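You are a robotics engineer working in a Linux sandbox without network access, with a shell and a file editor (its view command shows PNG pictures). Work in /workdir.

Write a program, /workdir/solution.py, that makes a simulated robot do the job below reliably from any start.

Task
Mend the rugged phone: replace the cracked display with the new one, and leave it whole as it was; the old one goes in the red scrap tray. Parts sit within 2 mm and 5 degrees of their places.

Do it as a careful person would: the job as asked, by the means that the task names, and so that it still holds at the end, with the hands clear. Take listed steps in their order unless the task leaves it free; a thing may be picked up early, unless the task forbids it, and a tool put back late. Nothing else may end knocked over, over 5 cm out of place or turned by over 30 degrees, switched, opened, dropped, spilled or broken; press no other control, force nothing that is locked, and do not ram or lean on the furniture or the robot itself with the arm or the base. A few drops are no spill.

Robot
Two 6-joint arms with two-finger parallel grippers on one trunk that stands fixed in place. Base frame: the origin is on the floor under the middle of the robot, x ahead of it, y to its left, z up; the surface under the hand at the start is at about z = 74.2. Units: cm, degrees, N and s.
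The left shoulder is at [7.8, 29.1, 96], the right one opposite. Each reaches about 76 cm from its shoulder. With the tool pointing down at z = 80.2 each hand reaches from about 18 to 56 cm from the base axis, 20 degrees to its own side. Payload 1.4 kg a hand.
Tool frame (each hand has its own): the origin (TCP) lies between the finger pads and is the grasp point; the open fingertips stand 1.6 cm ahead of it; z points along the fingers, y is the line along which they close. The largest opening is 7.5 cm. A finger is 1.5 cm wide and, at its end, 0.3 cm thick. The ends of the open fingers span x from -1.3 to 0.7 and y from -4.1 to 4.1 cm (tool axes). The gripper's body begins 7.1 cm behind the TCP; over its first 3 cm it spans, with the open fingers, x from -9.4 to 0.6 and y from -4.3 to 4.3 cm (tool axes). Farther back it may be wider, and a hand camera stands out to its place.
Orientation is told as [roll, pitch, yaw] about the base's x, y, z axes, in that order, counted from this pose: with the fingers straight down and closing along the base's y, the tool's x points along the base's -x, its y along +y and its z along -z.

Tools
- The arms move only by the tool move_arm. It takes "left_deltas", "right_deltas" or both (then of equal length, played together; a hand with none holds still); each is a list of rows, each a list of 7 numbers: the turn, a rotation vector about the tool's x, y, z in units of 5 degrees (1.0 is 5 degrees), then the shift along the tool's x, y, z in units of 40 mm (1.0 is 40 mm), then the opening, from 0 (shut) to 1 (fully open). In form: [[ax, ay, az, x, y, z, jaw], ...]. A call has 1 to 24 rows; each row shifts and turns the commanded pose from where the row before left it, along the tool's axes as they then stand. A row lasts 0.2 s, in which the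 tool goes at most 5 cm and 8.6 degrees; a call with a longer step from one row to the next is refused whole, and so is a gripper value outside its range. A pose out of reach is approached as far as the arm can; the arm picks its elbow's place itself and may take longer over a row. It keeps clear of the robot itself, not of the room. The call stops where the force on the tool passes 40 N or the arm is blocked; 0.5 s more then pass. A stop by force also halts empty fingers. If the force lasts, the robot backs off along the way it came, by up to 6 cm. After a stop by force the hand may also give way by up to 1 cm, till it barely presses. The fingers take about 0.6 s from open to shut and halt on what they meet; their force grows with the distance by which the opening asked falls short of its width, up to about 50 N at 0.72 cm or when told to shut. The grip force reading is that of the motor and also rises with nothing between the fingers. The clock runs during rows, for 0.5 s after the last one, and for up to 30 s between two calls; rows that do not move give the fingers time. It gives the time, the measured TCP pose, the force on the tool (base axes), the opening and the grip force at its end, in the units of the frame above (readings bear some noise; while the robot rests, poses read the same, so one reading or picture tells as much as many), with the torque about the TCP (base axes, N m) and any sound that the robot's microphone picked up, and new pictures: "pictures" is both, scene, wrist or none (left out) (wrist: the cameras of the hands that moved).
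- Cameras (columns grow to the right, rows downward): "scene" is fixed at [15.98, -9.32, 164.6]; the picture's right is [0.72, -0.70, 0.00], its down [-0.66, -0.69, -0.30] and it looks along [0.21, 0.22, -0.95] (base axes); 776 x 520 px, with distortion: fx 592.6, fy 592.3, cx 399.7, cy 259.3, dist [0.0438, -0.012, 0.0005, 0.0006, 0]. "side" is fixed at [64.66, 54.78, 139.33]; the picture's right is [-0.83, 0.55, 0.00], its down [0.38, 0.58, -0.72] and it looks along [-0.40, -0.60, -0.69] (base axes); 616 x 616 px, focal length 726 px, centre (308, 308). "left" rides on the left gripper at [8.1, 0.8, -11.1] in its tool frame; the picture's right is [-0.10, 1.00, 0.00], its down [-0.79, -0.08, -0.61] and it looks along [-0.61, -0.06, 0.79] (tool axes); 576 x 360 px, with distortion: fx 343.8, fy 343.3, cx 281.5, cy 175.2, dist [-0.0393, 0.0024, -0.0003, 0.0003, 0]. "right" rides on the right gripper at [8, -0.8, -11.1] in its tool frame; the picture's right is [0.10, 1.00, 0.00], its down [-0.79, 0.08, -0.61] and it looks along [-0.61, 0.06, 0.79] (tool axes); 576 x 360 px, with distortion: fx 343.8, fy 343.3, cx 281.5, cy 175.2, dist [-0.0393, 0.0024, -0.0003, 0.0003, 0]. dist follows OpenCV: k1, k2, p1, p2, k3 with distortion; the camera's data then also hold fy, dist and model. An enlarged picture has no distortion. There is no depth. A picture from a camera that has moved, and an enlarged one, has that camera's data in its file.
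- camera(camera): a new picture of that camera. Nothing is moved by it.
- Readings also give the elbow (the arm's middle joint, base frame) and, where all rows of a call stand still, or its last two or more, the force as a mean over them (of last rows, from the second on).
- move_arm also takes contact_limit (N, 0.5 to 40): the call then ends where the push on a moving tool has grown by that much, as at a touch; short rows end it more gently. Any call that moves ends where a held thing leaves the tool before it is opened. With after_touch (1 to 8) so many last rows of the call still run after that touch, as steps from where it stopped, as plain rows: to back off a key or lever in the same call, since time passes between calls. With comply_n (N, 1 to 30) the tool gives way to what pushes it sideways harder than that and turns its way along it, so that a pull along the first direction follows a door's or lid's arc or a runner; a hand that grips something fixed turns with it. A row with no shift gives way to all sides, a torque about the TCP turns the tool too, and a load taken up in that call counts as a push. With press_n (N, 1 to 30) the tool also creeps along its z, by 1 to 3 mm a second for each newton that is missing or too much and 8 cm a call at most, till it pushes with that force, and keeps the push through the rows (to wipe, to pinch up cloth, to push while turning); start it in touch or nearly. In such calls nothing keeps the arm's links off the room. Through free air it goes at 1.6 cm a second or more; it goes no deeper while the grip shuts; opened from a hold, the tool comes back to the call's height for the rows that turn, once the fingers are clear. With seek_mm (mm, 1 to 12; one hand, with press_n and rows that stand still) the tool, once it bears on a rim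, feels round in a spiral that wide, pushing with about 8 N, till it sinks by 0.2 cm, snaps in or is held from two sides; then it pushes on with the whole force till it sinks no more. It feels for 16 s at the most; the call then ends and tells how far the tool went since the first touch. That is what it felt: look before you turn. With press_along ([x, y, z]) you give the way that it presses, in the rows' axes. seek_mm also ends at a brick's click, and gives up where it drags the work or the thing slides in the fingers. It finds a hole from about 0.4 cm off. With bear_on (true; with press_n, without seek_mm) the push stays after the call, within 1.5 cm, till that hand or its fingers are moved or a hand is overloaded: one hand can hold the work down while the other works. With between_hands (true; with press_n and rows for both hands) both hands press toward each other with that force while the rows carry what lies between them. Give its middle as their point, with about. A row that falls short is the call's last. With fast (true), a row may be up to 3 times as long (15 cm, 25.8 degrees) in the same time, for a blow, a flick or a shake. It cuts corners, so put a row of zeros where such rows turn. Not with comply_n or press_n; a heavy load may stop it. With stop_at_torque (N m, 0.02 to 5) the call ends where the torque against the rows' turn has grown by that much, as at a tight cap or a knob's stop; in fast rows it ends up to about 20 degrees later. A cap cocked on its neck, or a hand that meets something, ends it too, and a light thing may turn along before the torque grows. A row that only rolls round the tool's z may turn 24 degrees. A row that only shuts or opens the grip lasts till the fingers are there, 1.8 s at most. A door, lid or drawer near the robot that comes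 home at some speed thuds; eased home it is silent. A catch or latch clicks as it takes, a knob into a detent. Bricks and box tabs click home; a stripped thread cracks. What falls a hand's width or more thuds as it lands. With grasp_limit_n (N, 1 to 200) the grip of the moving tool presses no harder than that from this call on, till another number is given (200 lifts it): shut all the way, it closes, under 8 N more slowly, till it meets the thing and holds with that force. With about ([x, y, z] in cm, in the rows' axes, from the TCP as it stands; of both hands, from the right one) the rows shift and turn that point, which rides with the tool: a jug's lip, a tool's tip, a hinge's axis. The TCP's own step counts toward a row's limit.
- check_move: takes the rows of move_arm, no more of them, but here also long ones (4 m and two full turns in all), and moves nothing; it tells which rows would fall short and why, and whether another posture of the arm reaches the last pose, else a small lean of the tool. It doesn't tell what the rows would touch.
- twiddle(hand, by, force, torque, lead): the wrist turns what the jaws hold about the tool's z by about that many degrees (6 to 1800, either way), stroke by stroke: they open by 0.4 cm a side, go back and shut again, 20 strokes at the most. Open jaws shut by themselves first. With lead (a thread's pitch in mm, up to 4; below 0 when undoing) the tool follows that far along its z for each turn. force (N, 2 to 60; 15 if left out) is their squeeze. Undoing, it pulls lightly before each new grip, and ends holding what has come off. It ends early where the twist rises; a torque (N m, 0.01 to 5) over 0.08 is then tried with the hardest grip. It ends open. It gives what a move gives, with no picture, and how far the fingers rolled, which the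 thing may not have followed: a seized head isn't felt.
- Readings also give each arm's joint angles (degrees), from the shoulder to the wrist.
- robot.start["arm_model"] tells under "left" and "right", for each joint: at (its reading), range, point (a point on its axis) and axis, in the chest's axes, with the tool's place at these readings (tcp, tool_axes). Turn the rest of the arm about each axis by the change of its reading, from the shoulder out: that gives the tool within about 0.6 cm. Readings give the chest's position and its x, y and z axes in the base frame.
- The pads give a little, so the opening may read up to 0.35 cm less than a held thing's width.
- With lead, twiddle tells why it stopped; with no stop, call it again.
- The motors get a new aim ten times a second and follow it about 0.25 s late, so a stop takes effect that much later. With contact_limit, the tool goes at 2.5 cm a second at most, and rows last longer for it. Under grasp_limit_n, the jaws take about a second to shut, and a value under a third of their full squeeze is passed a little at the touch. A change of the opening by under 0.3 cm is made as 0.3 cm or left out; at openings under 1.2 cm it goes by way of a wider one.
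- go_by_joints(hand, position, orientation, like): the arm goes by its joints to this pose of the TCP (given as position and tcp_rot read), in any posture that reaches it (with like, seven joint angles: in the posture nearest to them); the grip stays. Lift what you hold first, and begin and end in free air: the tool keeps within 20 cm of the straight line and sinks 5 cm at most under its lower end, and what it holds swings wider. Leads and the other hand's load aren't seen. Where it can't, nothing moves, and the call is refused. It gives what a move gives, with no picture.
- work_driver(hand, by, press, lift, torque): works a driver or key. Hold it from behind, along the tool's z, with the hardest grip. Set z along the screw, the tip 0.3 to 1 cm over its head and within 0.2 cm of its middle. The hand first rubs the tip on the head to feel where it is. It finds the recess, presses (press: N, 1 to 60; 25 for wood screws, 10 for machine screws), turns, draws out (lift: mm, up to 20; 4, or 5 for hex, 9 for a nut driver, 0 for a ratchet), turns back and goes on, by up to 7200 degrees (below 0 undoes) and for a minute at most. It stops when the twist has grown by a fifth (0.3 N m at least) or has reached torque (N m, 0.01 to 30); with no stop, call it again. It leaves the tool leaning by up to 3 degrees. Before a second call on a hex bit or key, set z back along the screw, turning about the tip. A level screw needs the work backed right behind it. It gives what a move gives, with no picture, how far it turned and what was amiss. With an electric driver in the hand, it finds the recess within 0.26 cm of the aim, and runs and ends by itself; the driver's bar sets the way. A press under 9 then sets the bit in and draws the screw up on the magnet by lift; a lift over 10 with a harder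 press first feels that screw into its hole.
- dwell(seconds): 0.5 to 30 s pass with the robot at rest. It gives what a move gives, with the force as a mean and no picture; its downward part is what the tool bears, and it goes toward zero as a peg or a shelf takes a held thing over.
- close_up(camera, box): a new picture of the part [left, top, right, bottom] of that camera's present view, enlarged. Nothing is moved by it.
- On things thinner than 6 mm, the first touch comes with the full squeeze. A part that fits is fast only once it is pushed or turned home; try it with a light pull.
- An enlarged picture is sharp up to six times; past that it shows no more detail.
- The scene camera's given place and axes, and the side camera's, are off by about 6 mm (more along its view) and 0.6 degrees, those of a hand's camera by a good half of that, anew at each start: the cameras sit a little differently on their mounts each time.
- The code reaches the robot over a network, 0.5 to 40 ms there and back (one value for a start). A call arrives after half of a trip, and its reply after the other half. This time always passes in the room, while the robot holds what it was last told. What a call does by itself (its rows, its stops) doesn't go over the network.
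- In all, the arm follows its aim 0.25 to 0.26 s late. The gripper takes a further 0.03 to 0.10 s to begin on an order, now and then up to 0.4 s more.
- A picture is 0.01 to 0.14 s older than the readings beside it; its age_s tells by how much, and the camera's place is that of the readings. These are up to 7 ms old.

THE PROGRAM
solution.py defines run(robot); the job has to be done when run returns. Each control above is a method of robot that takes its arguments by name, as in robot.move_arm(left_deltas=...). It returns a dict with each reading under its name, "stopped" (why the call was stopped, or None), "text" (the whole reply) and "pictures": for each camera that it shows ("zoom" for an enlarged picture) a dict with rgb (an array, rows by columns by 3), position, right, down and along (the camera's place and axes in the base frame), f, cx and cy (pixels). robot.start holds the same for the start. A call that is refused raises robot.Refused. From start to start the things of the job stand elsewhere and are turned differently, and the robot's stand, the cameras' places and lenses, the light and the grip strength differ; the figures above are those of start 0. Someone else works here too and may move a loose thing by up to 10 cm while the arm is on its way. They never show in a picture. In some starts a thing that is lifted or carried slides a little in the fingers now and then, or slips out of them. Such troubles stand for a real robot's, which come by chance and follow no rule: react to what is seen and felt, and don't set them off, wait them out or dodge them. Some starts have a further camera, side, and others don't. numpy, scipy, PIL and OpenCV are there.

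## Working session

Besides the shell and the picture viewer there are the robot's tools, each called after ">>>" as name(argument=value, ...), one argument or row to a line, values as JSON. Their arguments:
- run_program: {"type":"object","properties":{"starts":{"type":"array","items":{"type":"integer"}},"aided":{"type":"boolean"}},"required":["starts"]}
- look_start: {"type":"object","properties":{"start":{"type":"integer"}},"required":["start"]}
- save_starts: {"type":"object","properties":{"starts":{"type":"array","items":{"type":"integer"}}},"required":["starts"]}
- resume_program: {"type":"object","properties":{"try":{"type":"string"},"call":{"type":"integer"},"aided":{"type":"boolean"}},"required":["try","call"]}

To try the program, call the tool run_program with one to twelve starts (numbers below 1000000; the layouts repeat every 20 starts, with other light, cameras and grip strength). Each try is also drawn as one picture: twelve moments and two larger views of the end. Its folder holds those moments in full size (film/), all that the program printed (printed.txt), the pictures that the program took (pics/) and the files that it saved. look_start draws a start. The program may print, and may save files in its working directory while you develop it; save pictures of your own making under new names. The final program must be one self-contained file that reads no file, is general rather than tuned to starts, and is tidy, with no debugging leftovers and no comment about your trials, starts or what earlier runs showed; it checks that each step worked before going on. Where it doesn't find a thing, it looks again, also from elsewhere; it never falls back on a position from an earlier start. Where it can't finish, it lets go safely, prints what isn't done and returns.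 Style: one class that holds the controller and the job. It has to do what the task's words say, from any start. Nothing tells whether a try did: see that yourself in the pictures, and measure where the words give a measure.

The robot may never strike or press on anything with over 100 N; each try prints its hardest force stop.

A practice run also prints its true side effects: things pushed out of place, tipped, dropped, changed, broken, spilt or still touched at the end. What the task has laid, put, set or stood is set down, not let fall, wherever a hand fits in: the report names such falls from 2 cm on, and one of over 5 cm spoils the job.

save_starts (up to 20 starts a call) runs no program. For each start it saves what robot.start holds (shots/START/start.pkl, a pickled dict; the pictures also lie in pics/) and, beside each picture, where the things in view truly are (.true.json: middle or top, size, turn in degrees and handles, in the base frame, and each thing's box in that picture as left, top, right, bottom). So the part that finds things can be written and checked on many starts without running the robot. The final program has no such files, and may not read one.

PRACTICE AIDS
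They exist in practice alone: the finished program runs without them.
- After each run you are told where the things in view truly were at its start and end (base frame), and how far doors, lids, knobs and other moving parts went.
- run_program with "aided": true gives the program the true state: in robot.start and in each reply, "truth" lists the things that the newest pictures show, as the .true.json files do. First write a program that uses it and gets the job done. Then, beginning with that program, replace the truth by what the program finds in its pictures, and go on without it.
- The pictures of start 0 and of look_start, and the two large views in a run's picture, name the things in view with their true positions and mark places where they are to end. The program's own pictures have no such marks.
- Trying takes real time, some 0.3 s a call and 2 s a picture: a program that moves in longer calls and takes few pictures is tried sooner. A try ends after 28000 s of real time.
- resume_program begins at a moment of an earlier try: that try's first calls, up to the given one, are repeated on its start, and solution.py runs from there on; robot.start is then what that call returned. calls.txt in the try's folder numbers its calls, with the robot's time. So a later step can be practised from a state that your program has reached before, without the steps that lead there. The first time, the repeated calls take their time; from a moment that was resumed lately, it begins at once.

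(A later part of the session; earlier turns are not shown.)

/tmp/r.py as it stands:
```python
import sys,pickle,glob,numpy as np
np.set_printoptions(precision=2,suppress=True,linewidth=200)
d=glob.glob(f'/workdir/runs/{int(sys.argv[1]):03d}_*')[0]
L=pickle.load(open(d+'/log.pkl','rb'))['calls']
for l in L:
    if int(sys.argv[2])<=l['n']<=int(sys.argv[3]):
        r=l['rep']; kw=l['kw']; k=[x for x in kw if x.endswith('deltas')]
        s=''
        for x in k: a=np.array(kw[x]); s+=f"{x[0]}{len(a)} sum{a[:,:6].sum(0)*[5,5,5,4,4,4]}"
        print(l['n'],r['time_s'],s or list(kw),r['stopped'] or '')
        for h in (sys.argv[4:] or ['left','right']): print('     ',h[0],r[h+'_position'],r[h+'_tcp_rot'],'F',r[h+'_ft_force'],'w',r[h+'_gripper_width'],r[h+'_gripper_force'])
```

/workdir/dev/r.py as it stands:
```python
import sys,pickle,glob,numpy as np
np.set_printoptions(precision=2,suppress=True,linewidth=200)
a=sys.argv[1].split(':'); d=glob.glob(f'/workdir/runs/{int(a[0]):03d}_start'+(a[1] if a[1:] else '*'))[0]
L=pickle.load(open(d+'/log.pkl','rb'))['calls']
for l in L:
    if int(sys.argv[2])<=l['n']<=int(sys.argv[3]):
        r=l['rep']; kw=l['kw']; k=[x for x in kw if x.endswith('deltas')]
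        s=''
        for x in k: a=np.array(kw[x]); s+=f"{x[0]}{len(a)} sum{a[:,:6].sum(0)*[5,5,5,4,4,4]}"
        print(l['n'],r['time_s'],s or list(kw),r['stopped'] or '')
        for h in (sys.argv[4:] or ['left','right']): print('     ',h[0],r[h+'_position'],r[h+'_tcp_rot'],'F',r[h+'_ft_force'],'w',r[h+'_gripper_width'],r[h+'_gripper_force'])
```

```bash
cd /workdir; grep -v " see " runs/058_start90/dev.txt | sed -n '/new display t=/,$p' | head -60; echo; grep -v " see " runs/058_start89/dev.txt
```

```text
[277] =====  new display t=441
[299]   grasp new display w=4.9 lean 0 held [ 0.25  0.    0.04 -0.08 -0.75  0.  ]
[301]   measure_hold new display [-3.22  0.02  1.82]
[306]   align new display (0, 0.4) -> [-0.12  0.31]
[307]   lower new display [-0.18  0.35  0.02  0.4   0.38 -0.23]
[308]   feel new display [-0.04  0.29  0.13  0.29 -2.25 -0.39] hold [-3.27  0.    1.63] TRUE [42.9, 4.8, 77.0] [76.7, 77.2] t0
[309] STOPPED stopped in row 3 (left hand): the held thing left the tool; the commanded pose is now the measured one
[311] TROUBLE in command stopped in row 3 (left hand): the held thing left the tool; the commanded pose is now the measured one
[311]   lose new display [43.19  5.25 76.64  0.13]
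[318]    TRUTH new display [43.0, 4.5, 76.8] yaw -90.0 tilt 0
[318]   seek new display [43.05  5.44 76.74  0.02] tilt [ 0.62 -0.26]
[330]    TRUTH new display [42.9, 4.5, 76.8] yaw -90.0 tilt 0
[334]   grasp new display w=4.9 lean -0 held [-0.    0.    0.29 -1.58 -1.59 -0.  ]
[362] TROUBLE in find_room there is no room on the mat
[390] TROUBLE in find_room there is no room on the mat
[418] TROUBLE in find_room there is no room on the mat
[446] TROUBLE in find_room there is no room on the mat
[474] TROUBLE in find_room there is no room on the mat
[502] TROUBLE in find_room there is no room on the mat
[530] TROUBLE in find_room there is no room on the mat
[558] TROUBLE in find_room there is no room on the mat
[558] ===== withdraw t=864
[567]   lay new display [ 46.52  19.93  75.51 -21.24] -> [ 46.28  20.03  75.36 -20.69]

[0] ===== find_phone t=0
[6]   seek fixture [38.34 15.02 74.2   0.4 ] tilt [0. 0.]
[6] ===== find_others t=6
[8]   seek tray [38.56 -7.29 74.2   0.36] tilt [0. 0.]
[10]   seek new display [ 36.02  27.23  75.3  -26.42] tilt [0. 0.]
[10] ===== get_ready right t=6
[14]   calibrate right [-0.15 -0.34 13.23]
[16] ===== get_ready left t=22
[20]   calibrate left [-0.05 -0.53 13.56]
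[23] ===== keep_room t=31
[26] CHECK left hand would fall short: row 1, 2, 3, 4 (row 1: the arm would meet the robot's body; short by 0.7 cm and 3.0 degrees; no clear posture reaches the last pose from here; it does with the tool turned 
[27] CHECK left hand would fall short: row 1, 2, 3, 4 (row 1: the arm would meet the robot's body; short by 0.7 cm and 3.0 degrees; no clear posture reaches the last pose from here; it does with the tool turned 
[30] CHECK left hand would fall short: row 1, 2, 3, 4 (row 1: the arm would meet the robot's body; short by 0.6 cm and 3.0 degrees; no clear posture reaches the last pose from here; it does with the tool turned 
[31] CHECK left hand would fall short: row 1, 2, 3, 4 (row 1: the arm would meet the robot's body; short by 0.7 cm and 3.0 degrees; no clear posture reaches the last pose from here; it does with the tool turned 
[31]   plan_pull bezel at 6.0 lean 0 hold 3.1 strength 8.3 q [ 53.  49. 109. -31. 105.  87.] apart 1.1
[31] =====  grey bumper t=31
[35] CHECK left hand would fall short: row 1, 2, 3, 4 (row 1: the arm would meet the robot's body; short by 5.3 cm and 5.0 degrees; no clear posture reaches the last pose from here; it does with the tool turned 
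[36] CHECK left hand would fall short: row 1, 2, 3, 4 (row 1: the arm would meet the robot's body; short by 4.6 cm and 4.0 degrees; no clear posture reaches the last pose from here; it does with the tool turned 
[37] CHECK left hand would fall short: row 1, 2, 3, 4 (row 1: the arm would meet the robot's body; short by 5.2 cm and 4.0 degrees; no clear posture reaches the last pose from here; it does with the tool turned 
[39] CHECK left hand would fall short: row 1, 2, 3, 4 (row 1: the arm would meet the robot's body; short by 5.3 cm and 5.0 degrees; no clear posture reaches the last pose from here; it does with the tool turned 
[39]   plan_pull grey bumper at -0.3 lean 19 hold -0.5 strength 12.4 q [38. 64. 80. -0. 40. 65.] apart 2.0
[63]   grasp grey bumper w=6.55 lean 19 held [-0.01 -0.   -0.06 -0.46 -0.73  0.  ]
[69] HEARD pop
[69]   hold_down tip [-0.48  0.67  2.81] want [-0.52  0.49  2.95] F [-2.9, -2.6, 12.9]
[86]   lay grey bumper [45.6 28.  74.2  0.4] -> [45.69 28.15 74.29 -0.66]
[86] =====  orange bumper t=169
[90]   plan_pull orange bumper at 0.0 lean 1 hold 3.5 strength 8.0 q [ 49.  52. 110. -39.  66. -95.] apart 2.3
[116]   grasp orange bumper w=6.55 lean 1 held [-0.07  0.   -0.01 -0.66  0.54  0.  ]
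[120] HEARD pop
[121]   hold_down tip [3.78 1.03 3.05] want [3.46 0.62 2.95] F [-3.6, -3.5, 4.5]
[128] CHECK left hand would fall short: row 2 (row 2: the arm would meet the robot's body; short by 0.7 cm and 0.0 degrees; no clear posture reaches the last pose from here; it does with the tool turned by [-11.0
[129] CHECK left hand would fall short: row 2 (row 2: the arm would meet the robot's body; short by 0.7 cm and 0.0 degrees; no clear posture reaches the last pose from here; it does with the tool turned by [-11.0
[130] CHECK left hand would fall short: row 2 (row 2: the arm would meet the robot's body; short by 0.7 cm and 0.0 degrees; no clear posture reaches the last pose from here; it does with the tool turned by [-11.0
[131] CHECK left hand would fall short: row 2 (row 2: the arm would meet the robot's body; short by 0.9 cm and 0.0 degrees; no clear posture reaches the last pose from here; it does with the tool turned by [-11.0
[132] CHECK left hand would fall short: row 2 (row 2: the arm would meet the robot's body; short by 0.9 cm and 0.0 degrees; no clear posture reaches the last pose from here; it does with the tool turned by [-11.0
[133] CHECK left hand would fall short: row 2 (row 2: the arm would meet the robot's body; short by 0.9 cm and 0.0 degrees; no clear posture reaches the last pose from here; it does with the tool turned by [-11.0
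[134] CHECK left hand would fall short: row 2 (row 2: the arm would meet the robot's body; short by 0.9 cm and 0.0 degrees; no clear posture reaches the last pose from here; it does with the tool turned by [-11.0
[135] CHECK left hand would fall short: row 2 (row 2: the arm would meet the robot's body; short by 0.9 cm and 0.0 degrees; no clear posture reaches the last pose from here; it does with the tool turned by [-11.0
[136] CHECK left hand would fall short: row 2 (row 2: the arm would meet the robot's body; short by 0.9 cm and 0.0 degrees; no clear posture reaches the last pose from here; it does with the tool turned by [-11.0
[137] CHECK left hand would fall short: row 2 (row 2: the arm would meet the robot's body; short by 0.9 cm and 0.0 degrees; no clear posture reaches the last pose from here; it does with the tool turned by [-11.0
[138] CHECK left hand would fall short: row 2 (row 2: the arm would meet the robot's body; short by 0.9 cm and 0.0 degrees; no clear posture reaches the last pose from here; it does with the tool turned by [-11.0
[139] CHECK left hand would fall short: row 2 (row 2: the arm would meet the robot's body; short by 0.9 cm and 0.0 degrees; no clear posture reaches the last pose from here; it does with the tool turned by [-11.0
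[140] CHECK left hand would fall short: row 2 (row 2: the arm would meet the robot's body; short by 0.9 cm and 0.0 degrees; no clear posture reaches the last pose from here; it does with the tool turned by [-11.0
[141] CHECK left hand would fall short: row 2 (row 2: the arm would meet the robot's body; short by 0.9 cm and 0.0 degrees; no clear posture reaches the last pose from here; it does with the tool turned by [-11.0
[142] CHECK left hand would fall short: row 2 (row 2: the arm would meet the robot's body; short by 0.9 cm and 0.0 degrees; no clear posture reaches the last pose from here; it does with the tool turned by [-11.0
[143] CHECK left hand would fall short: row 2 (row 2: the arm would meet the robot's body; short by 0.9 cm and 0.0 degrees; no clear posture reaches the last pose from here; it does with the tool turned by [-11.0
[144] CHECK left hand would fall short: row 2 (row 2: the arm would meet the robot's body; short by 0.9 cm and 0.0 degrees; no clear posture reaches the last pose from here; it does with the tool turned by [-11.0
[145] CHECK left hand would fall short: row 2 (row 2: the arm would meet the robot's body; short by 0.9 cm and 0.0 degrees; no clear posture reaches the last pose from here; it does with the tool turned by [-11.0
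[146] CHECK left hand would fall short: row 2 (row 2: the arm would meet the robot's body; short by 0.9 cm and 0.0 degrees; no clear posture reaches the last pose from here; it does with the tool turned by [-11.0
[147] CHECK left hand would fall short: row 2 (row 2: the arm would meet the robot's body; short by 0.9 cm and 0.0 degrees; no clear posture reaches the last pose from here; it does with the tool turned by [-11.0
[148] CHECK left hand would fall short: row 2 (row 2: the arm would meet the robot's body; short by 0.9 cm and 0.0 degrees; no clear posture reaches the last pose from here; it does with the tool turned by [-11.0
[149] CHECK left hand would fall short: row 2 (row 2: the arm would meet the robot's body; short by 0.9 cm and 0.0 degrees; no clear posture reaches the last pose from here; it does with the tool turned by [-11.0
[150] CHECK left hand would fall short: row 2 (row 2: the arm would meet the robot's body; short by 0.9 cm and 0.0 degrees; no clear posture reaches the last pose from here; it does with the tool turned by [-11.0
[151] CHECK left hand would fall short: row 2 (row 2: the arm would meet the robot's body; short by 0.9 cm and 0.0 degrees; no clear posture reaches the last pose from here; it does with the tool turned by [-11.0
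[152] CHECK left hand would fall short: row 2 (row 2: the arm would meet the robot's body; short by 0.9 cm and 0.0 degrees; no clear posture reaches the last pose from here; it does with the tool turned by [-11.0
[153] CHECK left hand would fall short: row 2 (row 2: the arm would meet the robot's body; short by 0.9 cm and 0.0 degrees; no clear posture reaches the last pose from here; it does with the tool turned by [-11.0
[154] CHECK left hand would fall short: row 2 (row 2: the arm would meet the robot's body; short by 0.9 cm and 0.0 degrees; no clear posture reaches the last pose from here; it does with the tool turned by [-11.0
[155] CHECK left hand would fall short: row 2 (row 2: the arm would meet the robot's body; short by 0.9 cm and 0.0 degrees; no clear posture reaches the last pose from here; it does with the tool turned by [-11.0
[162] REACH as the arm can: row 4 (row 4: the arm would meet the robot's body; short by 0.3 cm and 0.0 degrees)
right_position: [27.04, -36.48, 94.07]
right_tcp_r
[164] TROUBLE in command a pose was out of reach of the left arm
[167] CHECK left hand would fall short: row 2 (row 2: the arm would meet the robot's body; short by 0.7 cm and 0.0 degrees; no clear posture reaches the last pose from here; it does with the tool turned by [-11.0
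[168] CHECK left hand would fall short: row 2 (row 2: the arm would meet the robot's body; short by 0.7 cm and 0.0 degrees; no clear posture reaches the last pose from here; it does with the tool turned by [-11.0
[169] CHECK left hand would fall short: row 2 (row 2: the arm would meet the robot's body; short by 0.7 cm and 0.0 degrees; no clear posture reaches the last pose from here; it does with the tool turned by [-11.0
[170] CHECK left hand would fall short: row 2 (row 2: the arm would meet the robot's body; short by 0.7 cm and 0.0 degrees; no clear posture reaches the last pose from here; it does with the tool turned by [-11.0
[171] CHECK left hand would fall short: row 2 (row 2: the arm would meet the robot's body; short by 0.7 cm and 0.0 degrees; no clear posture reaches the last pose from here; it does with the tool turned by [-11.0
[172] CHECK left hand would fall short: row 2 (row 2: the arm would meet the robot's body; short by 0.7 cm and 0.0 degrees; no clear posture reaches the last pose from here; it does with the tool turned by [-11.0
[173] CHECK left hand would fall short: row 2 (row 2: the arm would meet the robot's body; short by 0.7 cm and 0.0 degrees; no clear posture reaches the last pose from here; it does with the tool turned by [-11.0
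[174] CHECK left hand would fall short: row 2 (row 2: the arm would meet the robot's body; short by 0.7 cm and 0.0 degrees; no clear posture reaches the last pose from here; it does with the tool turned by [-11.0
[175] CHECK left hand would fall short: row 2 (row 2: the arm would meet the robot's body; short by 0.7 cm and 0.0 degrees; no clear posture reaches the last pose from here; it does with the tool turned by [-11.0
[176] CHECK left hand would fall short: row 2 (row 2: the arm would meet the robot's body; short by 0.7 cm and 0.0 degrees; no clear posture reaches the last pose from here; it does with the tool turned by [-11.0
[177] CHECK left hand would fall short: row 2 (row 2: the arm would meet the robot's body; short by 0.9 cm and 0.0 degrees; no clear posture reaches the last pose from here; it does with the tool turned by [-11.0
[178] CHECK left hand would fall short: row 2 (row 2: the arm would meet the robot's body; short by 0.9 cm and 0.0 degrees; no clear posture reaches the last pose from here; it does with the tool turned by [-11.0
[179] CHECK left hand would fall short: row 2 (row 2: the arm would meet the robot's body; short by 0.8 cm and 0.0 degrees; no clear posture reaches the last pose from here; it does with the tool turned by [-11.0
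[180] CHECK left hand would fall short: row 2 (row 2: the arm would meet the robot's body; short by 0.8 cm and 0.0 degrees; no clear posture reaches the last pose from here; it does with the tool turned by [-11.0
[181] CHECK left hand would fall short: row 2 (row 2: the arm would meet the robot's body; short by 0.8 cm and 0.0 degrees; no clear posture reaches the last pose from here; it does with the tool turned by [-11.0
[182] CHECK left hand would fall short: row 2 (row 2: the arm would meet the robot's body; short by 0.6 cm and 0.0 degrees; no clear posture reaches the last pose from here; it does with the tool turned by [-11.0
[183] CHECK left hand would fall short: row 2 (row 2: the arm would meet the robot's body; short by 0.8 cm and 0.0 degrees; no clear posture reaches the last pose from here; it does with the tool turned by [-11.0
[184] CHECK left hand would fall short: row 2 (row 2: the arm would meet the robot's body; short by 0.6 cm and 0.0 degrees; no clear posture reaches the last pose from here; it does with the tool turned by [-11.0
[185] CHECK left hand would fall short: row 2 (row 2: the arm would meet the robot's body; short by 0.6 cm and 0.0 degrees; no clear posture reaches the last pose from here; it does with the tool turned by [-11.0
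[186] CHECK left hand would fall short: row 2 (row 2: the arm would meet the robot's body; short by 0.6 cm and 0.0 degrees; no clear posture reaches the last pose from here; it does with the tool turned by [-11.0
[187] CHECK left hand would fall short: row 2 (row 2: the arm would meet the robot's body; short by 0.6 cm and 0.0 degrees; no clear posture reaches the last pose from here; it does with the tool turned by [-11.0
[188] CHECK left hand would fall short: row 2 (row 2: the arm would meet the robot's body; short by 0.6 cm and 0.0 degrees; no clear posture reaches the last pose from here; it does with the tool turned by [-11.0
[189] CHECK left hand would fall short: row 2 (row 2: the arm would meet the robot's body; short by 0.6 cm and 0.0 degrees; no clear posture reaches the last pose from here; it does with the tool turned by [-11.0
[190] CHECK left hand would fall short: row 2 (row 2: the arm would meet the robot's body; short by 0.8 cm and 0.0 degrees; no clear posture reaches the last pose from here; it does with the tool turned by [-11.0
[191] CHECK left hand would fall short: row 2 (row 2: the arm would meet the robot's body; short by 0.8 cm and 0.0 degrees; no clear posture reaches the last pose from here; it does with the tool turned by [-11.0
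[192] CHECK left hand would fall short: row 2 (row 2: the arm would meet the robot's body; short by 0.8 cm and 0.0 degrees; no clear posture reaches the last pose from here; it does with the tool turned by [-11.0
[193] CHECK left hand would fall short: row 2 (row 2: the arm would meet the robot's body; short by 0.8 cm and 0.0 degrees; no clear posture reaches the last pose from here; it does with the tool turned by [-11.0
[194] CHECK left hand would fall short: row 2 (row 2: the arm would meet the robot's body; short by 0.8 cm and 0.0 degrees; no clear posture reaches the last pose from here; it does with the tool turned by [-11.0
[206]   lay orange bumper [27.6  4.  74.2  0.4] -> [26.67  4.51 74.21  5.35]
[206] =====  bezel t=316
[211] CHECK left hand would fall short: row 1, 2, 3, 4 (row 1: the arm would meet the robot's body; short by 3.9 cm and 4.0 degrees; no clear posture reaches the last pose from here; it does with the tool turned 
[212] CHECK right hand would fall short: row 2, 3, 4 (row 2: the arm would meet the robot's body; short by 4.0 cm and 11.0 degrees; no clear posture reaches the last pose from here; it does with the tool turned b
[212]   plan_pull bezel at 6.0 lean 0 hold -0.2 strength 12.1 q [ 70.  57.  90. -11. 131. -45.] apart 3.5
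[232]   grasp bezel w=5.94 lean 0 held [-0.02  0.    0.06  0.44  0.13 -0.  ]
[238] HEARD pop
[238]   hold_down tip [-0.15  0.5   2.69] want [-0.23  0.4   2.95] F [-0.2, 2.8, 8.5]
[256]   lay bezel [38.4 38.8 74.2  0.4] -> [38.34 39.1  74.13 -0.1 ]
[256] =====  near bracket t=398
[268]   grasp near bracket w=4.3 lean 0 held [ 0.1   0.   -0.03 -0.36 -0.16  0.  ]
[276] REACH as the arm can: row 5 (row 5: the arm would meet the robot's body; short by 0.3 cm and 0.0 degrees)
right_position: [27.11, -36.46, 94.08]
right_tcp_r
[278] TROUBLE in command a pose was out of reach of the left arm
[292]   lay near bracket [27.6 37.6 74.2  0.4] -> [26.2  37.49 74.27  0.82]
[292] =====  far bracket t=446
[308]   grasp far bracket w=4.3 lean 0 held [-0.01  0.    0.06 -0.12  0.27 -0.  ]
[310] CHECK left hand would fall short: row 2 (row 2: the arm would meet the robot's body; short by 0.4 cm and 0.0 degrees; no clear posture reaches the last pose from here; it does with the tool turned by [-11.0
[311] CHECK left hand would fall short: row 2 (row 2: the arm would meet the robot's body; short by 0.4 cm and 0.0 degrees; no clear posture reaches the last pose from here; it does with the tool turned by [-11.0
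[312] CHECK left hand would fall short: row 2 (row 2: the arm would meet the robot's body; short by 0.4 cm and 0.0 degrees; no clear posture reaches the last pose from here; it does with the tool turned by [-11.0
[313] CHECK left hand would fall short: row 2 (row 2: the arm would meet the robot's body; short by 0.4 cm and 0.0 degrees; no clear posture reaches the last pose from here; it does with the tool turned by [-11.0
[314] CHECK left hand would fall short: row 2 (row 2: the arm would meet the robot's body; short by 0.4 cm and 0.0 degrees; no clear posture reaches the last pose from here; it does with the tool turned by [-11.0
[315] CHECK left hand would fall short: row 2 (row 2: the arm would meet the robot's body; short by 0.4 cm and 0.0 degrees; no clear posture reaches the last pose from here; it does with the tool turned by [-11.0
[316] CHECK left hand would fall short: row 2 (row 2: the arm would meet the robot's body; short by 0.4 cm and 0.0 degrees; no clear posture reaches the last pose from here; it does with the tool turned by [-11.0
[317] CHECK left hand would fall short: row 2 (row 2: the arm would meet the robot's body; short by 0.4 cm and 0.0 degrees; no clear posture reaches the last pose from here; it does with the tool turned by [-11.0
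[318] CHECK left hand would fall short: row 2 (row 2: the arm would meet the robot's body; short by 0.4 cm and 0.0 degrees; no clear posture reaches the last pose from here; it does with the tool turned by [-11.0
[325] REACH as the arm can: row 4 (row 4: the arm would meet the robot's body; short by 0.3 cm and 0.0 degrees)
right_position: [27.1, -36.45, 94.1]
right_tcp_rot
[327] TROUBLE in command a pose was out of reach of the left arm
[330] CHECK left hand would fall short: row 2 (row 2: the arm would meet the robot's body; short by 0.3 cm and 0.0 degrees; no clear posture reaches the last pose from here; it does with the tool turned by [-11.0
[331] CHECK left hand would fall short: row 2 (row 2: the arm would meet the robot's body; short by 0.3 cm and 0.0 degrees; no clear posture reaches the last pose from here; it does with the tool turned by [-11.0
[342]   lay far bracket [27.  -5.  74.2  0.4] -> [26.51 -4.52 74.59  2.84]
[342] ===== scrap cracked display t=521
[355]   grasp cracked display w=4.89 lean 0 held [ 0.04 -0.   -0.09  0.06 -0.01 -0.  ]
[368]   lay cracked display [38.14 -8.45 74.87  0.7 ] -> [38.21 -8.44 75.15  0.61]
[368] =====  new display t=549
[387]   grasp new display w=4.91 lean 0 held [-0.14  0.   -0.01  0.18 -0.3   0.  ]
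[389]   measure_hold new display [-2.97 -0.04  1.74]
[396]   align new display (0, 0.4) -> [0.04 0.27]
[397]   lower new display [-0.05  0.25  0.1   0.08 -0.57 -0.54]
[398]   feel new display [-0.06  0.31  0.13  0.12 -0.51 -0.45] hold [-2.98 -0.04  1.75] TRUE [37.9, 14.8, 77.0] [76.7, 77.3] t1
[401]   align new display [0. 0.] -> [0.08 0.01]
[402]   lower new display [-0.02  0.06  0.04  0.22  0.1   0.39]
[403]   sits new display False [-0.03  0.06  0.12  0.23  0.14  0.25] [0.] TRUE [37.9, 14.6, 76.9] [76.6, 77.3] t1
[407]   align new display [0. 0.] -> [ 0.05 -0.06]
[408]   lower new display [-0.09  0.01 -0.08 -0.06  0.31  0.01]
[409]   sits new display True [-0.   -0.04  0.06 -0.15  0.22 -0.01] [0.] TRUE [38.0, 14.5, 76.9] [76.6, 77.2] t1
[413]   sits new display True [ 0.   -0.03 -0.    0.   -0.    0.05] [] TRUE [38.0, 14.5, 76.8] [76.6, 77.1] t0
[416]   sits new display True [-0.03 -0.02 -0.    0.   -0.    0.06] [] TRUE [38.0, 14.5, 76.8] [76.6, 77.1] t0
[416] =====  far bracket t=590
[417] CHECK left hand would fall short: row 2 (row 2: the arm would meet the robot's body; short by 0.6 cm and 0.0 degrees; no clear posture reaches the last pose from here; it does with the tool turned by [-12.0
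[444]   grip w=3.32
[462]   grip w=3.34
[480]   grip w=3.34
[498]   grasp far bracket w=4.3 lean -5 held [ 0.07  0.   -0.05  2.23  0.47 -0.  ]
[500]   measure_hold far bracket [0.08 0.01 1.74]
[508]   align far bracket (0, 0.3) -> [0.02 0.29]
[509]   lower far bracket [-0.12  0.34  0.    0.2  -0.12  0.03]
[510]   feel far bracket [ 0.03  0.3   0.33  0.13 -0.5  -0.13] hold [0.09 0.01 1.73] TRUE [44.0, 14.8, 77.3] [77.0, 77.5] t2
[527]   align far bracket [0. 0.] -> [ 0.06 -0.05]
[528]   lower far bracket [-0.26  0.06 -0.31 -0.36  0.69  0.28]
[529]   sits far bracket True [-0.02 -0.    0.04 -0.57  0.57  0.3 ] [0] TRUE [43.9, 14.5, 77.0] [76.7, 77.3] t3
[533]   sits far bracket True [-0.03  0.01  0.09  0.01 -0.04  0.02] [] TRUE [44.0, 14.5, 76.9] [76.7, 77.1] t0
[533] =====  near bracket t=686
[534] CHECK left hand would fall short: row 2 (row 2: the arm would meet the robot's body; short by 0.7 cm and 0.0 degrees; no clear posture reaches the last pose from here; it does with the tool turned by [-11.0
[547] STOPPED stopped in row 4 (left hand): the force on the tool passed its limit at 40 N (the readings are from after the stop); the commanded pose is now the measured one
[549] TROUBLE in command stopped in row 4 (left hand): the force on the tool passed its limit at 40 N (the readings are from after the stop); the commanded pose is now the measured one
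[579]   grasp near bracket w=4.3 lean -5 held [-0.21  0.   -0.14 -0.79  1.38  0.  ]
[581]   measure_hold near bracket [-0.09 -0.    1.87]
[591]   align near bracket (0, 0.3) -> [0.16 0.33]
[592]   lower near bracket [-0.    0.4   0.04  0.52 -0.42 -0.06]
[593]   feel near bracket [ 0.23  0.26  0.33  0.26 -0.77  0.11] hold [-0.12  0.01  1.85] TRUE [32.1, 14.8, 77.3] [77.0, 77.6] t3
[600]   align near bracket [0. 0.] -> [-0.02 -0.02]
[601]   lower near bracket [-0.24  0.09 -0.24 -0.34  0.35 -0.09]
[602]   sits near bracket True [ 0.03 -0.05  0.08 -0.64  0.21 -0.01] [0] TRUE [31.9, 14.5, 77.1] [76.8, 77.4] t2
[606]   sits near bracket True [-0.11 -0.02  0.07 -0.    0.02  0.16] [] TRUE [31.9, 14.5, 76.9] [76.7, 77.1] t0
[606] =====  bezel t=744
[612]   lose bezel [38.34 39.1  74.2  -0.1 ]
[612] TROUBLE in expect the bezel was not where it had been
[619]    TRUTH bezel [36.9, 43.5, 74.5] yaw -91.0 tilt 0
[619]   seek bezel [37.07 43.83 74.23 -0.75] tilt [ 0.18 -0.15]
[635]   grasp bezel w=5.9 lean -0 held [ 0.04  0.   -0.28  0.41 -0.37 -0.  ]
[656]   lay bezel [38.4 38.8 74.2  0.4] -> [37.45 38.78 74.18 -0.02]
[659]   sits far bracket True [-0.06  0.01  0.11  0.01 -0.07  0.07] [] TRUE [44.0, 14.5, 76.9] [76.7, 77.1] t0
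[662]   sits near bracket True [-0.12 -0.02  0.08 -0.01  0.03  0.23] [] TRUE [31.9, 14.5, 76.9] [76.7, 77.1] t0
[682]   grasp bezel w=5.92 lean -1 held [-0.03 -0.    0.    0.33  0.16 -0.  ]
[684]   measure_hold bezel [-3.86  0.05  1.64]
[696]   align bezel [-0.09  0.  ] -> [-0.08  0.03]
[697]   lower bezel [-0.11  0.05 -0.14  0.21  0.13  0.07]
[698]   sits bezel True [-0.02 -0.03  0.06  0.07 -0.12  0.18] [0] TRUE [37.9, 14.5, 77.1] [76.6, 77.6] t1
[702]   sits bezel True [-0.03 -0.03  0.11 -0.05  0.25  0.27] [] TRUE [37.9, 14.5, 77.1] [76.7, 77.4] t0
[703]   grip w=5.04
[716] HEARD snap
stops so far: 1, the hardest at 40 N
[717]   press bezel True [-0.03 -0.03  0.11 -0.05  0.25  0.27]
[719]   sits bezel True [ 0. -0.  0. -0. -0.  0.] [] TRUE [38.0, 14.5, 77.0] [76.6, 77.3] t0
[719] =====  orange bumper t=857
[720] CHECK left hand would fall short: row 2 (row 2: the arm would meet the robot's body; short by 0.5 cm and 0.0 degrees; no clear posture reaches the last pose from here; it does with the tool turned by [-12.0
[738]   grasp orange bumper w=6.36 lean -5 held [ 0.09  0.    0.02  0.43 -0.85  0.  ]
[740]   measure_hold orange bumper [-0.08  0.    2.14]
[750]   align orange bumper [0.15 0.  ] -> [0.16 0.03]
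[751]   lower orange bumper [-0.16  0.14  0.37  0.48  0.55 -0.06]
[757] HEARD snap
stops so far: 1, the hardest at 40 N
[758]   press orange bumper True [ 0.16  0.06 -0.32 -0.09 -1.25 -0.03]
[762]   sits orange bumper True [ 0. -0.  0.  0.  0. -0.] [] TRUE [44.6, 14.6, 77.1] [76.4, 77.9] t0
[762] =====  grey bumper t=896
[781]   grasp grey bumper w=6.34 lean -0 held [ 0.14  0.    0.05 -0.33  0.02  0.  ]
[783]   measure_hold grey bumper [-0.17  0.    1.86]
[796]   align grey bumper [-0.15  0.  ] -> [-0.06 -0.06]
[797]   lower grey bumper [-0.42  0.14  0.28  0.27  0.41 -0.05]
[805] HEARD snap
stops so far: 1, the hardest at 40 N
[806]   press grey bumper True [-0.06  0.03 -0.2   0.2   0.29 -0.1 ]
[810]   sits grey bumper True [-0.  0. -0. -0.  0.  0.] [] TRUE [31.3, 14.5, 77.1] [76.4, 77.9] t0
[810] ===== withdraw t=939
```

View /workdir/runs/058_start90/film.png

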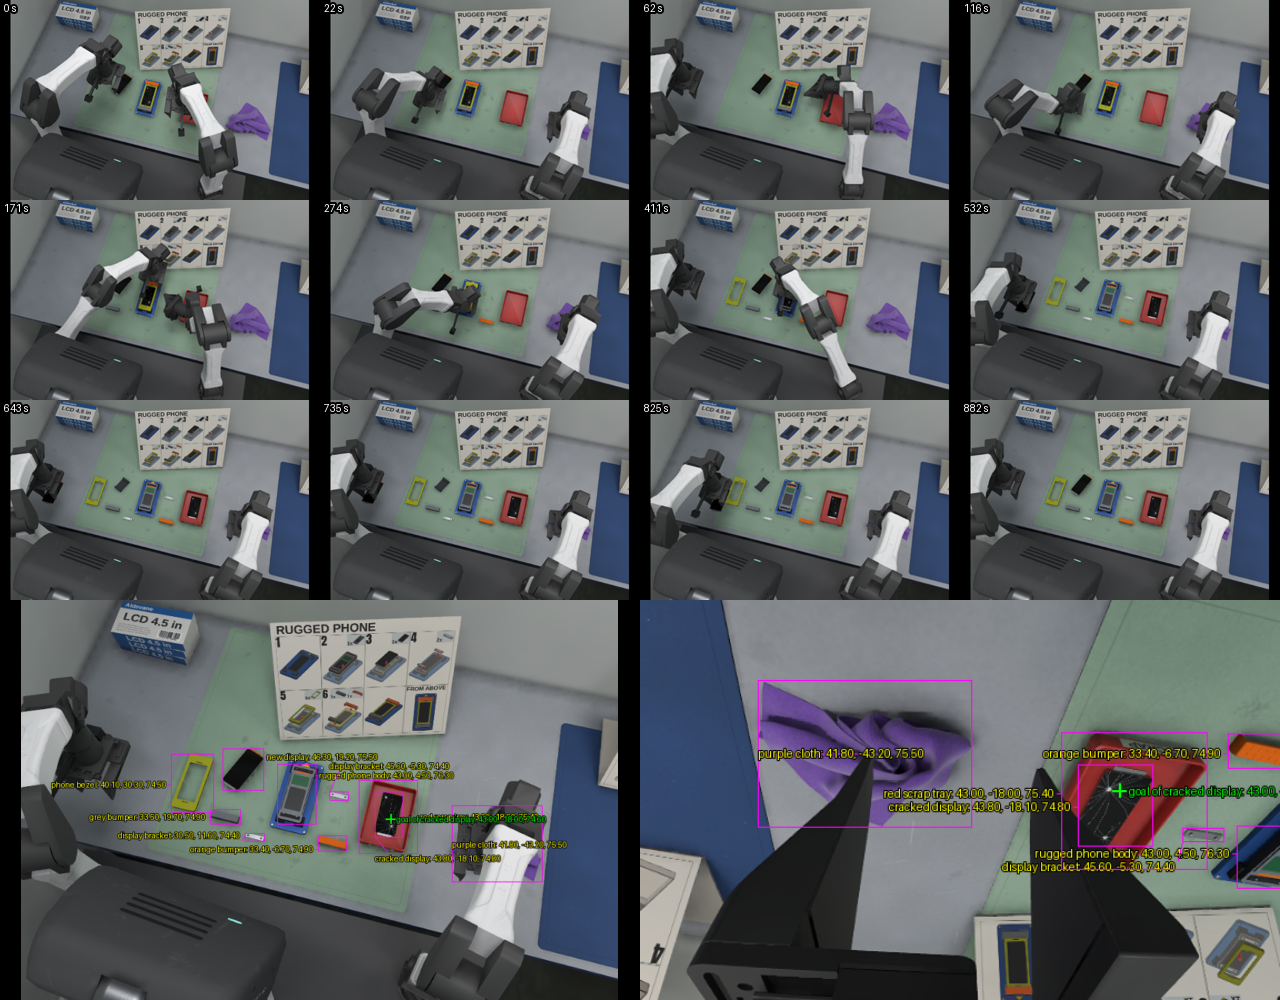

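```bash
cd /workdir; python3 dev/r.py 58:89 535 552 left | cut -c1-220; grep -n "\[5[345][0-9]\]" runs/058_start89/dev.txt | cut -c1-160; cat dev/free.py; sed -n 278,318p dev/p2.py
```

```text
536 687.2 l2 sum[-1.03 -0.04  1.45  0.22  0.03 -0.44] 
      l [43.65, 13.87, 81.01] [-3.9, 0.1, 1.6] F [0.8, -0.7, -1.2] w 5.71 0.1
537 689.9 l11 sum[-3.15  1.09 -2.82 18.01 23.91  2.06] 
      l [25.3, 36.24, 78.69] [-2.0, 0.7, 4.1] F [3.3, 0.1, -0.8] w 5.71 0.1
538 690.6 ['hand', 'position', 'orientation', 'like'] 
      l [25.33, 36.27, 78.72] [-2.0, 0.6, 3.9] F [2.6, 0.1, -1.2] w 5.71 0.1
540 692.0 l4 sum[ 2.88  3.76 -1.83  1.3  -1.59  3.06] 
      l [24.67, 35.49, 76.42] [-2.8, 2.3, 4.7] F [-0.6, 0.4, 2.2] w 5.71 0.1
542 692.8 ['hand', 'position', 'orientation', 'like'] 
      l [25.6, 35.65, 76.68] [-2.5, -0.1, 4.1] F [1.5, 2.5, -1.4] w 5.71 0.0
543 693.6 ['hand', 'position', 'orientation', 'like'] 
      l [25.08, 35.68, 75.99] [-2.6, 1.4, 3.8] F [-0.7, -1.0, 0.9] w 5.71 0.1
544 694.4 ['hand', 'position', 'orientation', 'like'] 
      l [25.56, 35.77, 76.62] [-2.4, 0.0, 4.3] F [1.8, 0.6, -2.2] w 5.71 0.0
545 695.1 ['hand', 'position', 'orientation', 'like'] 
      l [25.02, 35.67, 76.08] [-2.5, 1.5, 4.3] F [0.1, -0.1, 1.2] w 5.71 0.1
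546 695.9 ['hand', 'position', 'orientation', 'like'] 
      l [25.48, 35.65, 76.54] [-2.7, 0.2, 4.3] F [2.5, 0.8, -2.7] w 5.71 0.0
547 697.0 l4 sum[-1.66  4.42 -0.38  1.88  0.07  2.04] stopped in row 4 (left hand): the force on the tool passed its limit at 40 N (the readings are from after the stop); the commanded pose is now the measured one
      l [24.63, 35.53, 75.83] [-2.1, 1.9, 4.1] F [1.2, 0.1, 2.7] w 5.71 0.0
548 697.8 ['hand', 'position', 'orientation', 'like'] 
      l [24.61, 35.51, 75.84] [-2.1, 2.0, 4.1] F [0.7, 0.0, 1.0] w 5.69 0.1
549 698.5 ['hand', 'position', 'orientation', 'like'] 
      l [24.61, 35.51, 75.84] [-2.1, 2.0, 4.1] F [0.0, 0.2, 0.7] w 5.69 0.2
550 699.2 l1 sum[ 0.02  0.36 -0.05  0.25 -0.06  0.03] 
      l [24.63, 35.48, 75.85] [-2.1, 2.0, 4.0] F [2.1, -0.3, 1.5] w 5.69 0.0
551 702.5 l14 sum[-0.35 -2.08  0.13 -0.72 -0.12 -8.49] 
      l [24.61, 35.42, 83.51] [-2.0, 1.3, 4.1] F [0.2, -0.4, -2.1] w 5.71 0.0
552 703.2 r1 sum[ 0.08 -0.39 -0.01 -0.07  0.01 -0.13] 
      l [24.6, 35.41, 83.52] [-2.0, 1.3, 4.1] F [0.2, -1.1, -1.8] w 5.71 0.1
262:[533]    see l fixture s0.8 0.94 slack[-0.05 -0.04 -0.37  0.06 -0.08  0.02] far b[-0.03  0.01  0.09  0.01 -0.04  0.02]
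263:[533]    see l far bra s0 0.89
264:[533]   sits far bracket True [-0.03  0.01  0.09  0.01 -0.04  0.02] [] TRUE [44.0, 14.5, 76.9] [76.7, 77.1] t0
265:[533] =====  near bracket t=686
266:[534] CHECK left hand would fall short: row 2 (row 2: the arm would meet the robot's body; short by 0.7 cm and 0.0 degrees; no clear posture reaches the las
267:[539]    see l near br s2 0.97 near [-0.15 -0.32 -0.34  0.01 -0.02  0.89]
268:[541]    see l near br s0.6 0.99 near [-0.11 -0.21 -0.22  0.02 -0.02 -0.49]
269:[547] STOPPED stopped in row 4 (left hand): the force on the tool passed its limit at 40 N (the readings are from after the stop); the commanded pose is now
270:[549] TROUBLE in command stopped in row 4 (left hand): the force on the tool passed its limit at 40 N (the readings are from after the stop); the commanded 
271:[556]    see l near br s2 1.00 near [-0.06  0.12  0.13  0.01 -0.01  0.4 ]
272:[558]    see l near br s0.6 0.99 near [ 0.14  0.   -0.04  0.01 -0.02 -0.08]
import sys,re; sys.argv,args=sys.argv[:1],sys.argv[1:]
exec(open('/workdir/dev/dv.py').read().replace("if __name__=='__main__':","if 0:"))
name=args[0].replace('_',' '); R=[]
for run in args[1:]:
    T=tracks(run); seen=set(); out=[]
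    for t in T:
        if t['names'][0]==name and t['after'][name]['on']=='body' and t['pic'][0] not in seen and t['pic'][1] in HOME and not isinstance(t['r'],dict):
            seen.add(t['pic'][0]); v=loadview(run,t); sc=dress(t)
            r=track(v,sc,[name],{name:[.3,.3,.3,.05,.05,1]})
            off=gap(inv(PARTS[name]['seat'])@sc[name]['pose'],np.eye(4)); print(run,t['pic'][:2],'%.2f'%r,off,'dist %.1f'%np.linalg.norm(placed(sc,name)[:3,3]))
    def travel(self, hand, goal):
        """Go to a true pose by a low way on which the fingers and their load clear everything."""
        points, step, room = np.concatenate(hand_pieces(hand, self.opening(hand))[:4]), 3., 1.8
        for name in self.on(hand):
            points, step, room = np.r_[points, apply(self.things[name]['pose'], underside(box_of(name)))], 1.5, 1.
        start = self.tool(hand)
        way = [start] + between(start, goal, step, 2 * step)
        swept = np.array([apply(T, points) for T in way])
        heights = np.array([T[2, 3] for T in way])
        needed = heights + (self.ground(swept, step / 2 + .6) + room - swept[..., 2]).max(1)
        way = [rise(max(0, up)) @ T for up, T in zip(maximum_filter1d(needed, 3) - heights, way)]
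        if way[0][2, 3] > start[2, 3] + .3:
            self.glide(hand, way[0], step=1.)
        self.glide(hand, *way[1:], step=1.2 * step)
        if way[-1][2, 3] > goal[2, 3] + .3:
            self.glide(hand, goal, step=1.)
        self.set_aim(hand, self.aim[hand])

    def go_home(self, hand):
        if hand == 'right':
            self.bias[hand] = NO_BIAS
        if np.linalg.norm(gap(HOME[hand], self.tool(hand))[:3]) > 5:
            self.travel(hand, HOME[hand])

    def slant(self, hand):
        """How the tool moves when the shoulder alone lifts it by 1 cm."""
        column = jacobian(self.arm[hand], self.joints(hand))[:, 1]
        return column / column[2]

    def gauge(self, hand, tolerance):
        """The matrix that weighs a pose's error by these six tolerances. What is off sideways
        counts as it would be once the shoulder had put the height right."""
        matrix = np.eye(6)
        matrix[:, 2] = -self.slant(hand)
        matrix[2, 2] = 1
        return matrix / np.array(tolerance)[:, None]

    def within(self, hand, goal, tolerance):
        return np.abs(self.gauge(hand, tolerance) @ gap(goal, self.tool(hand))).max() < 1

    def nudge(self, hand, goal, tolerance):
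```

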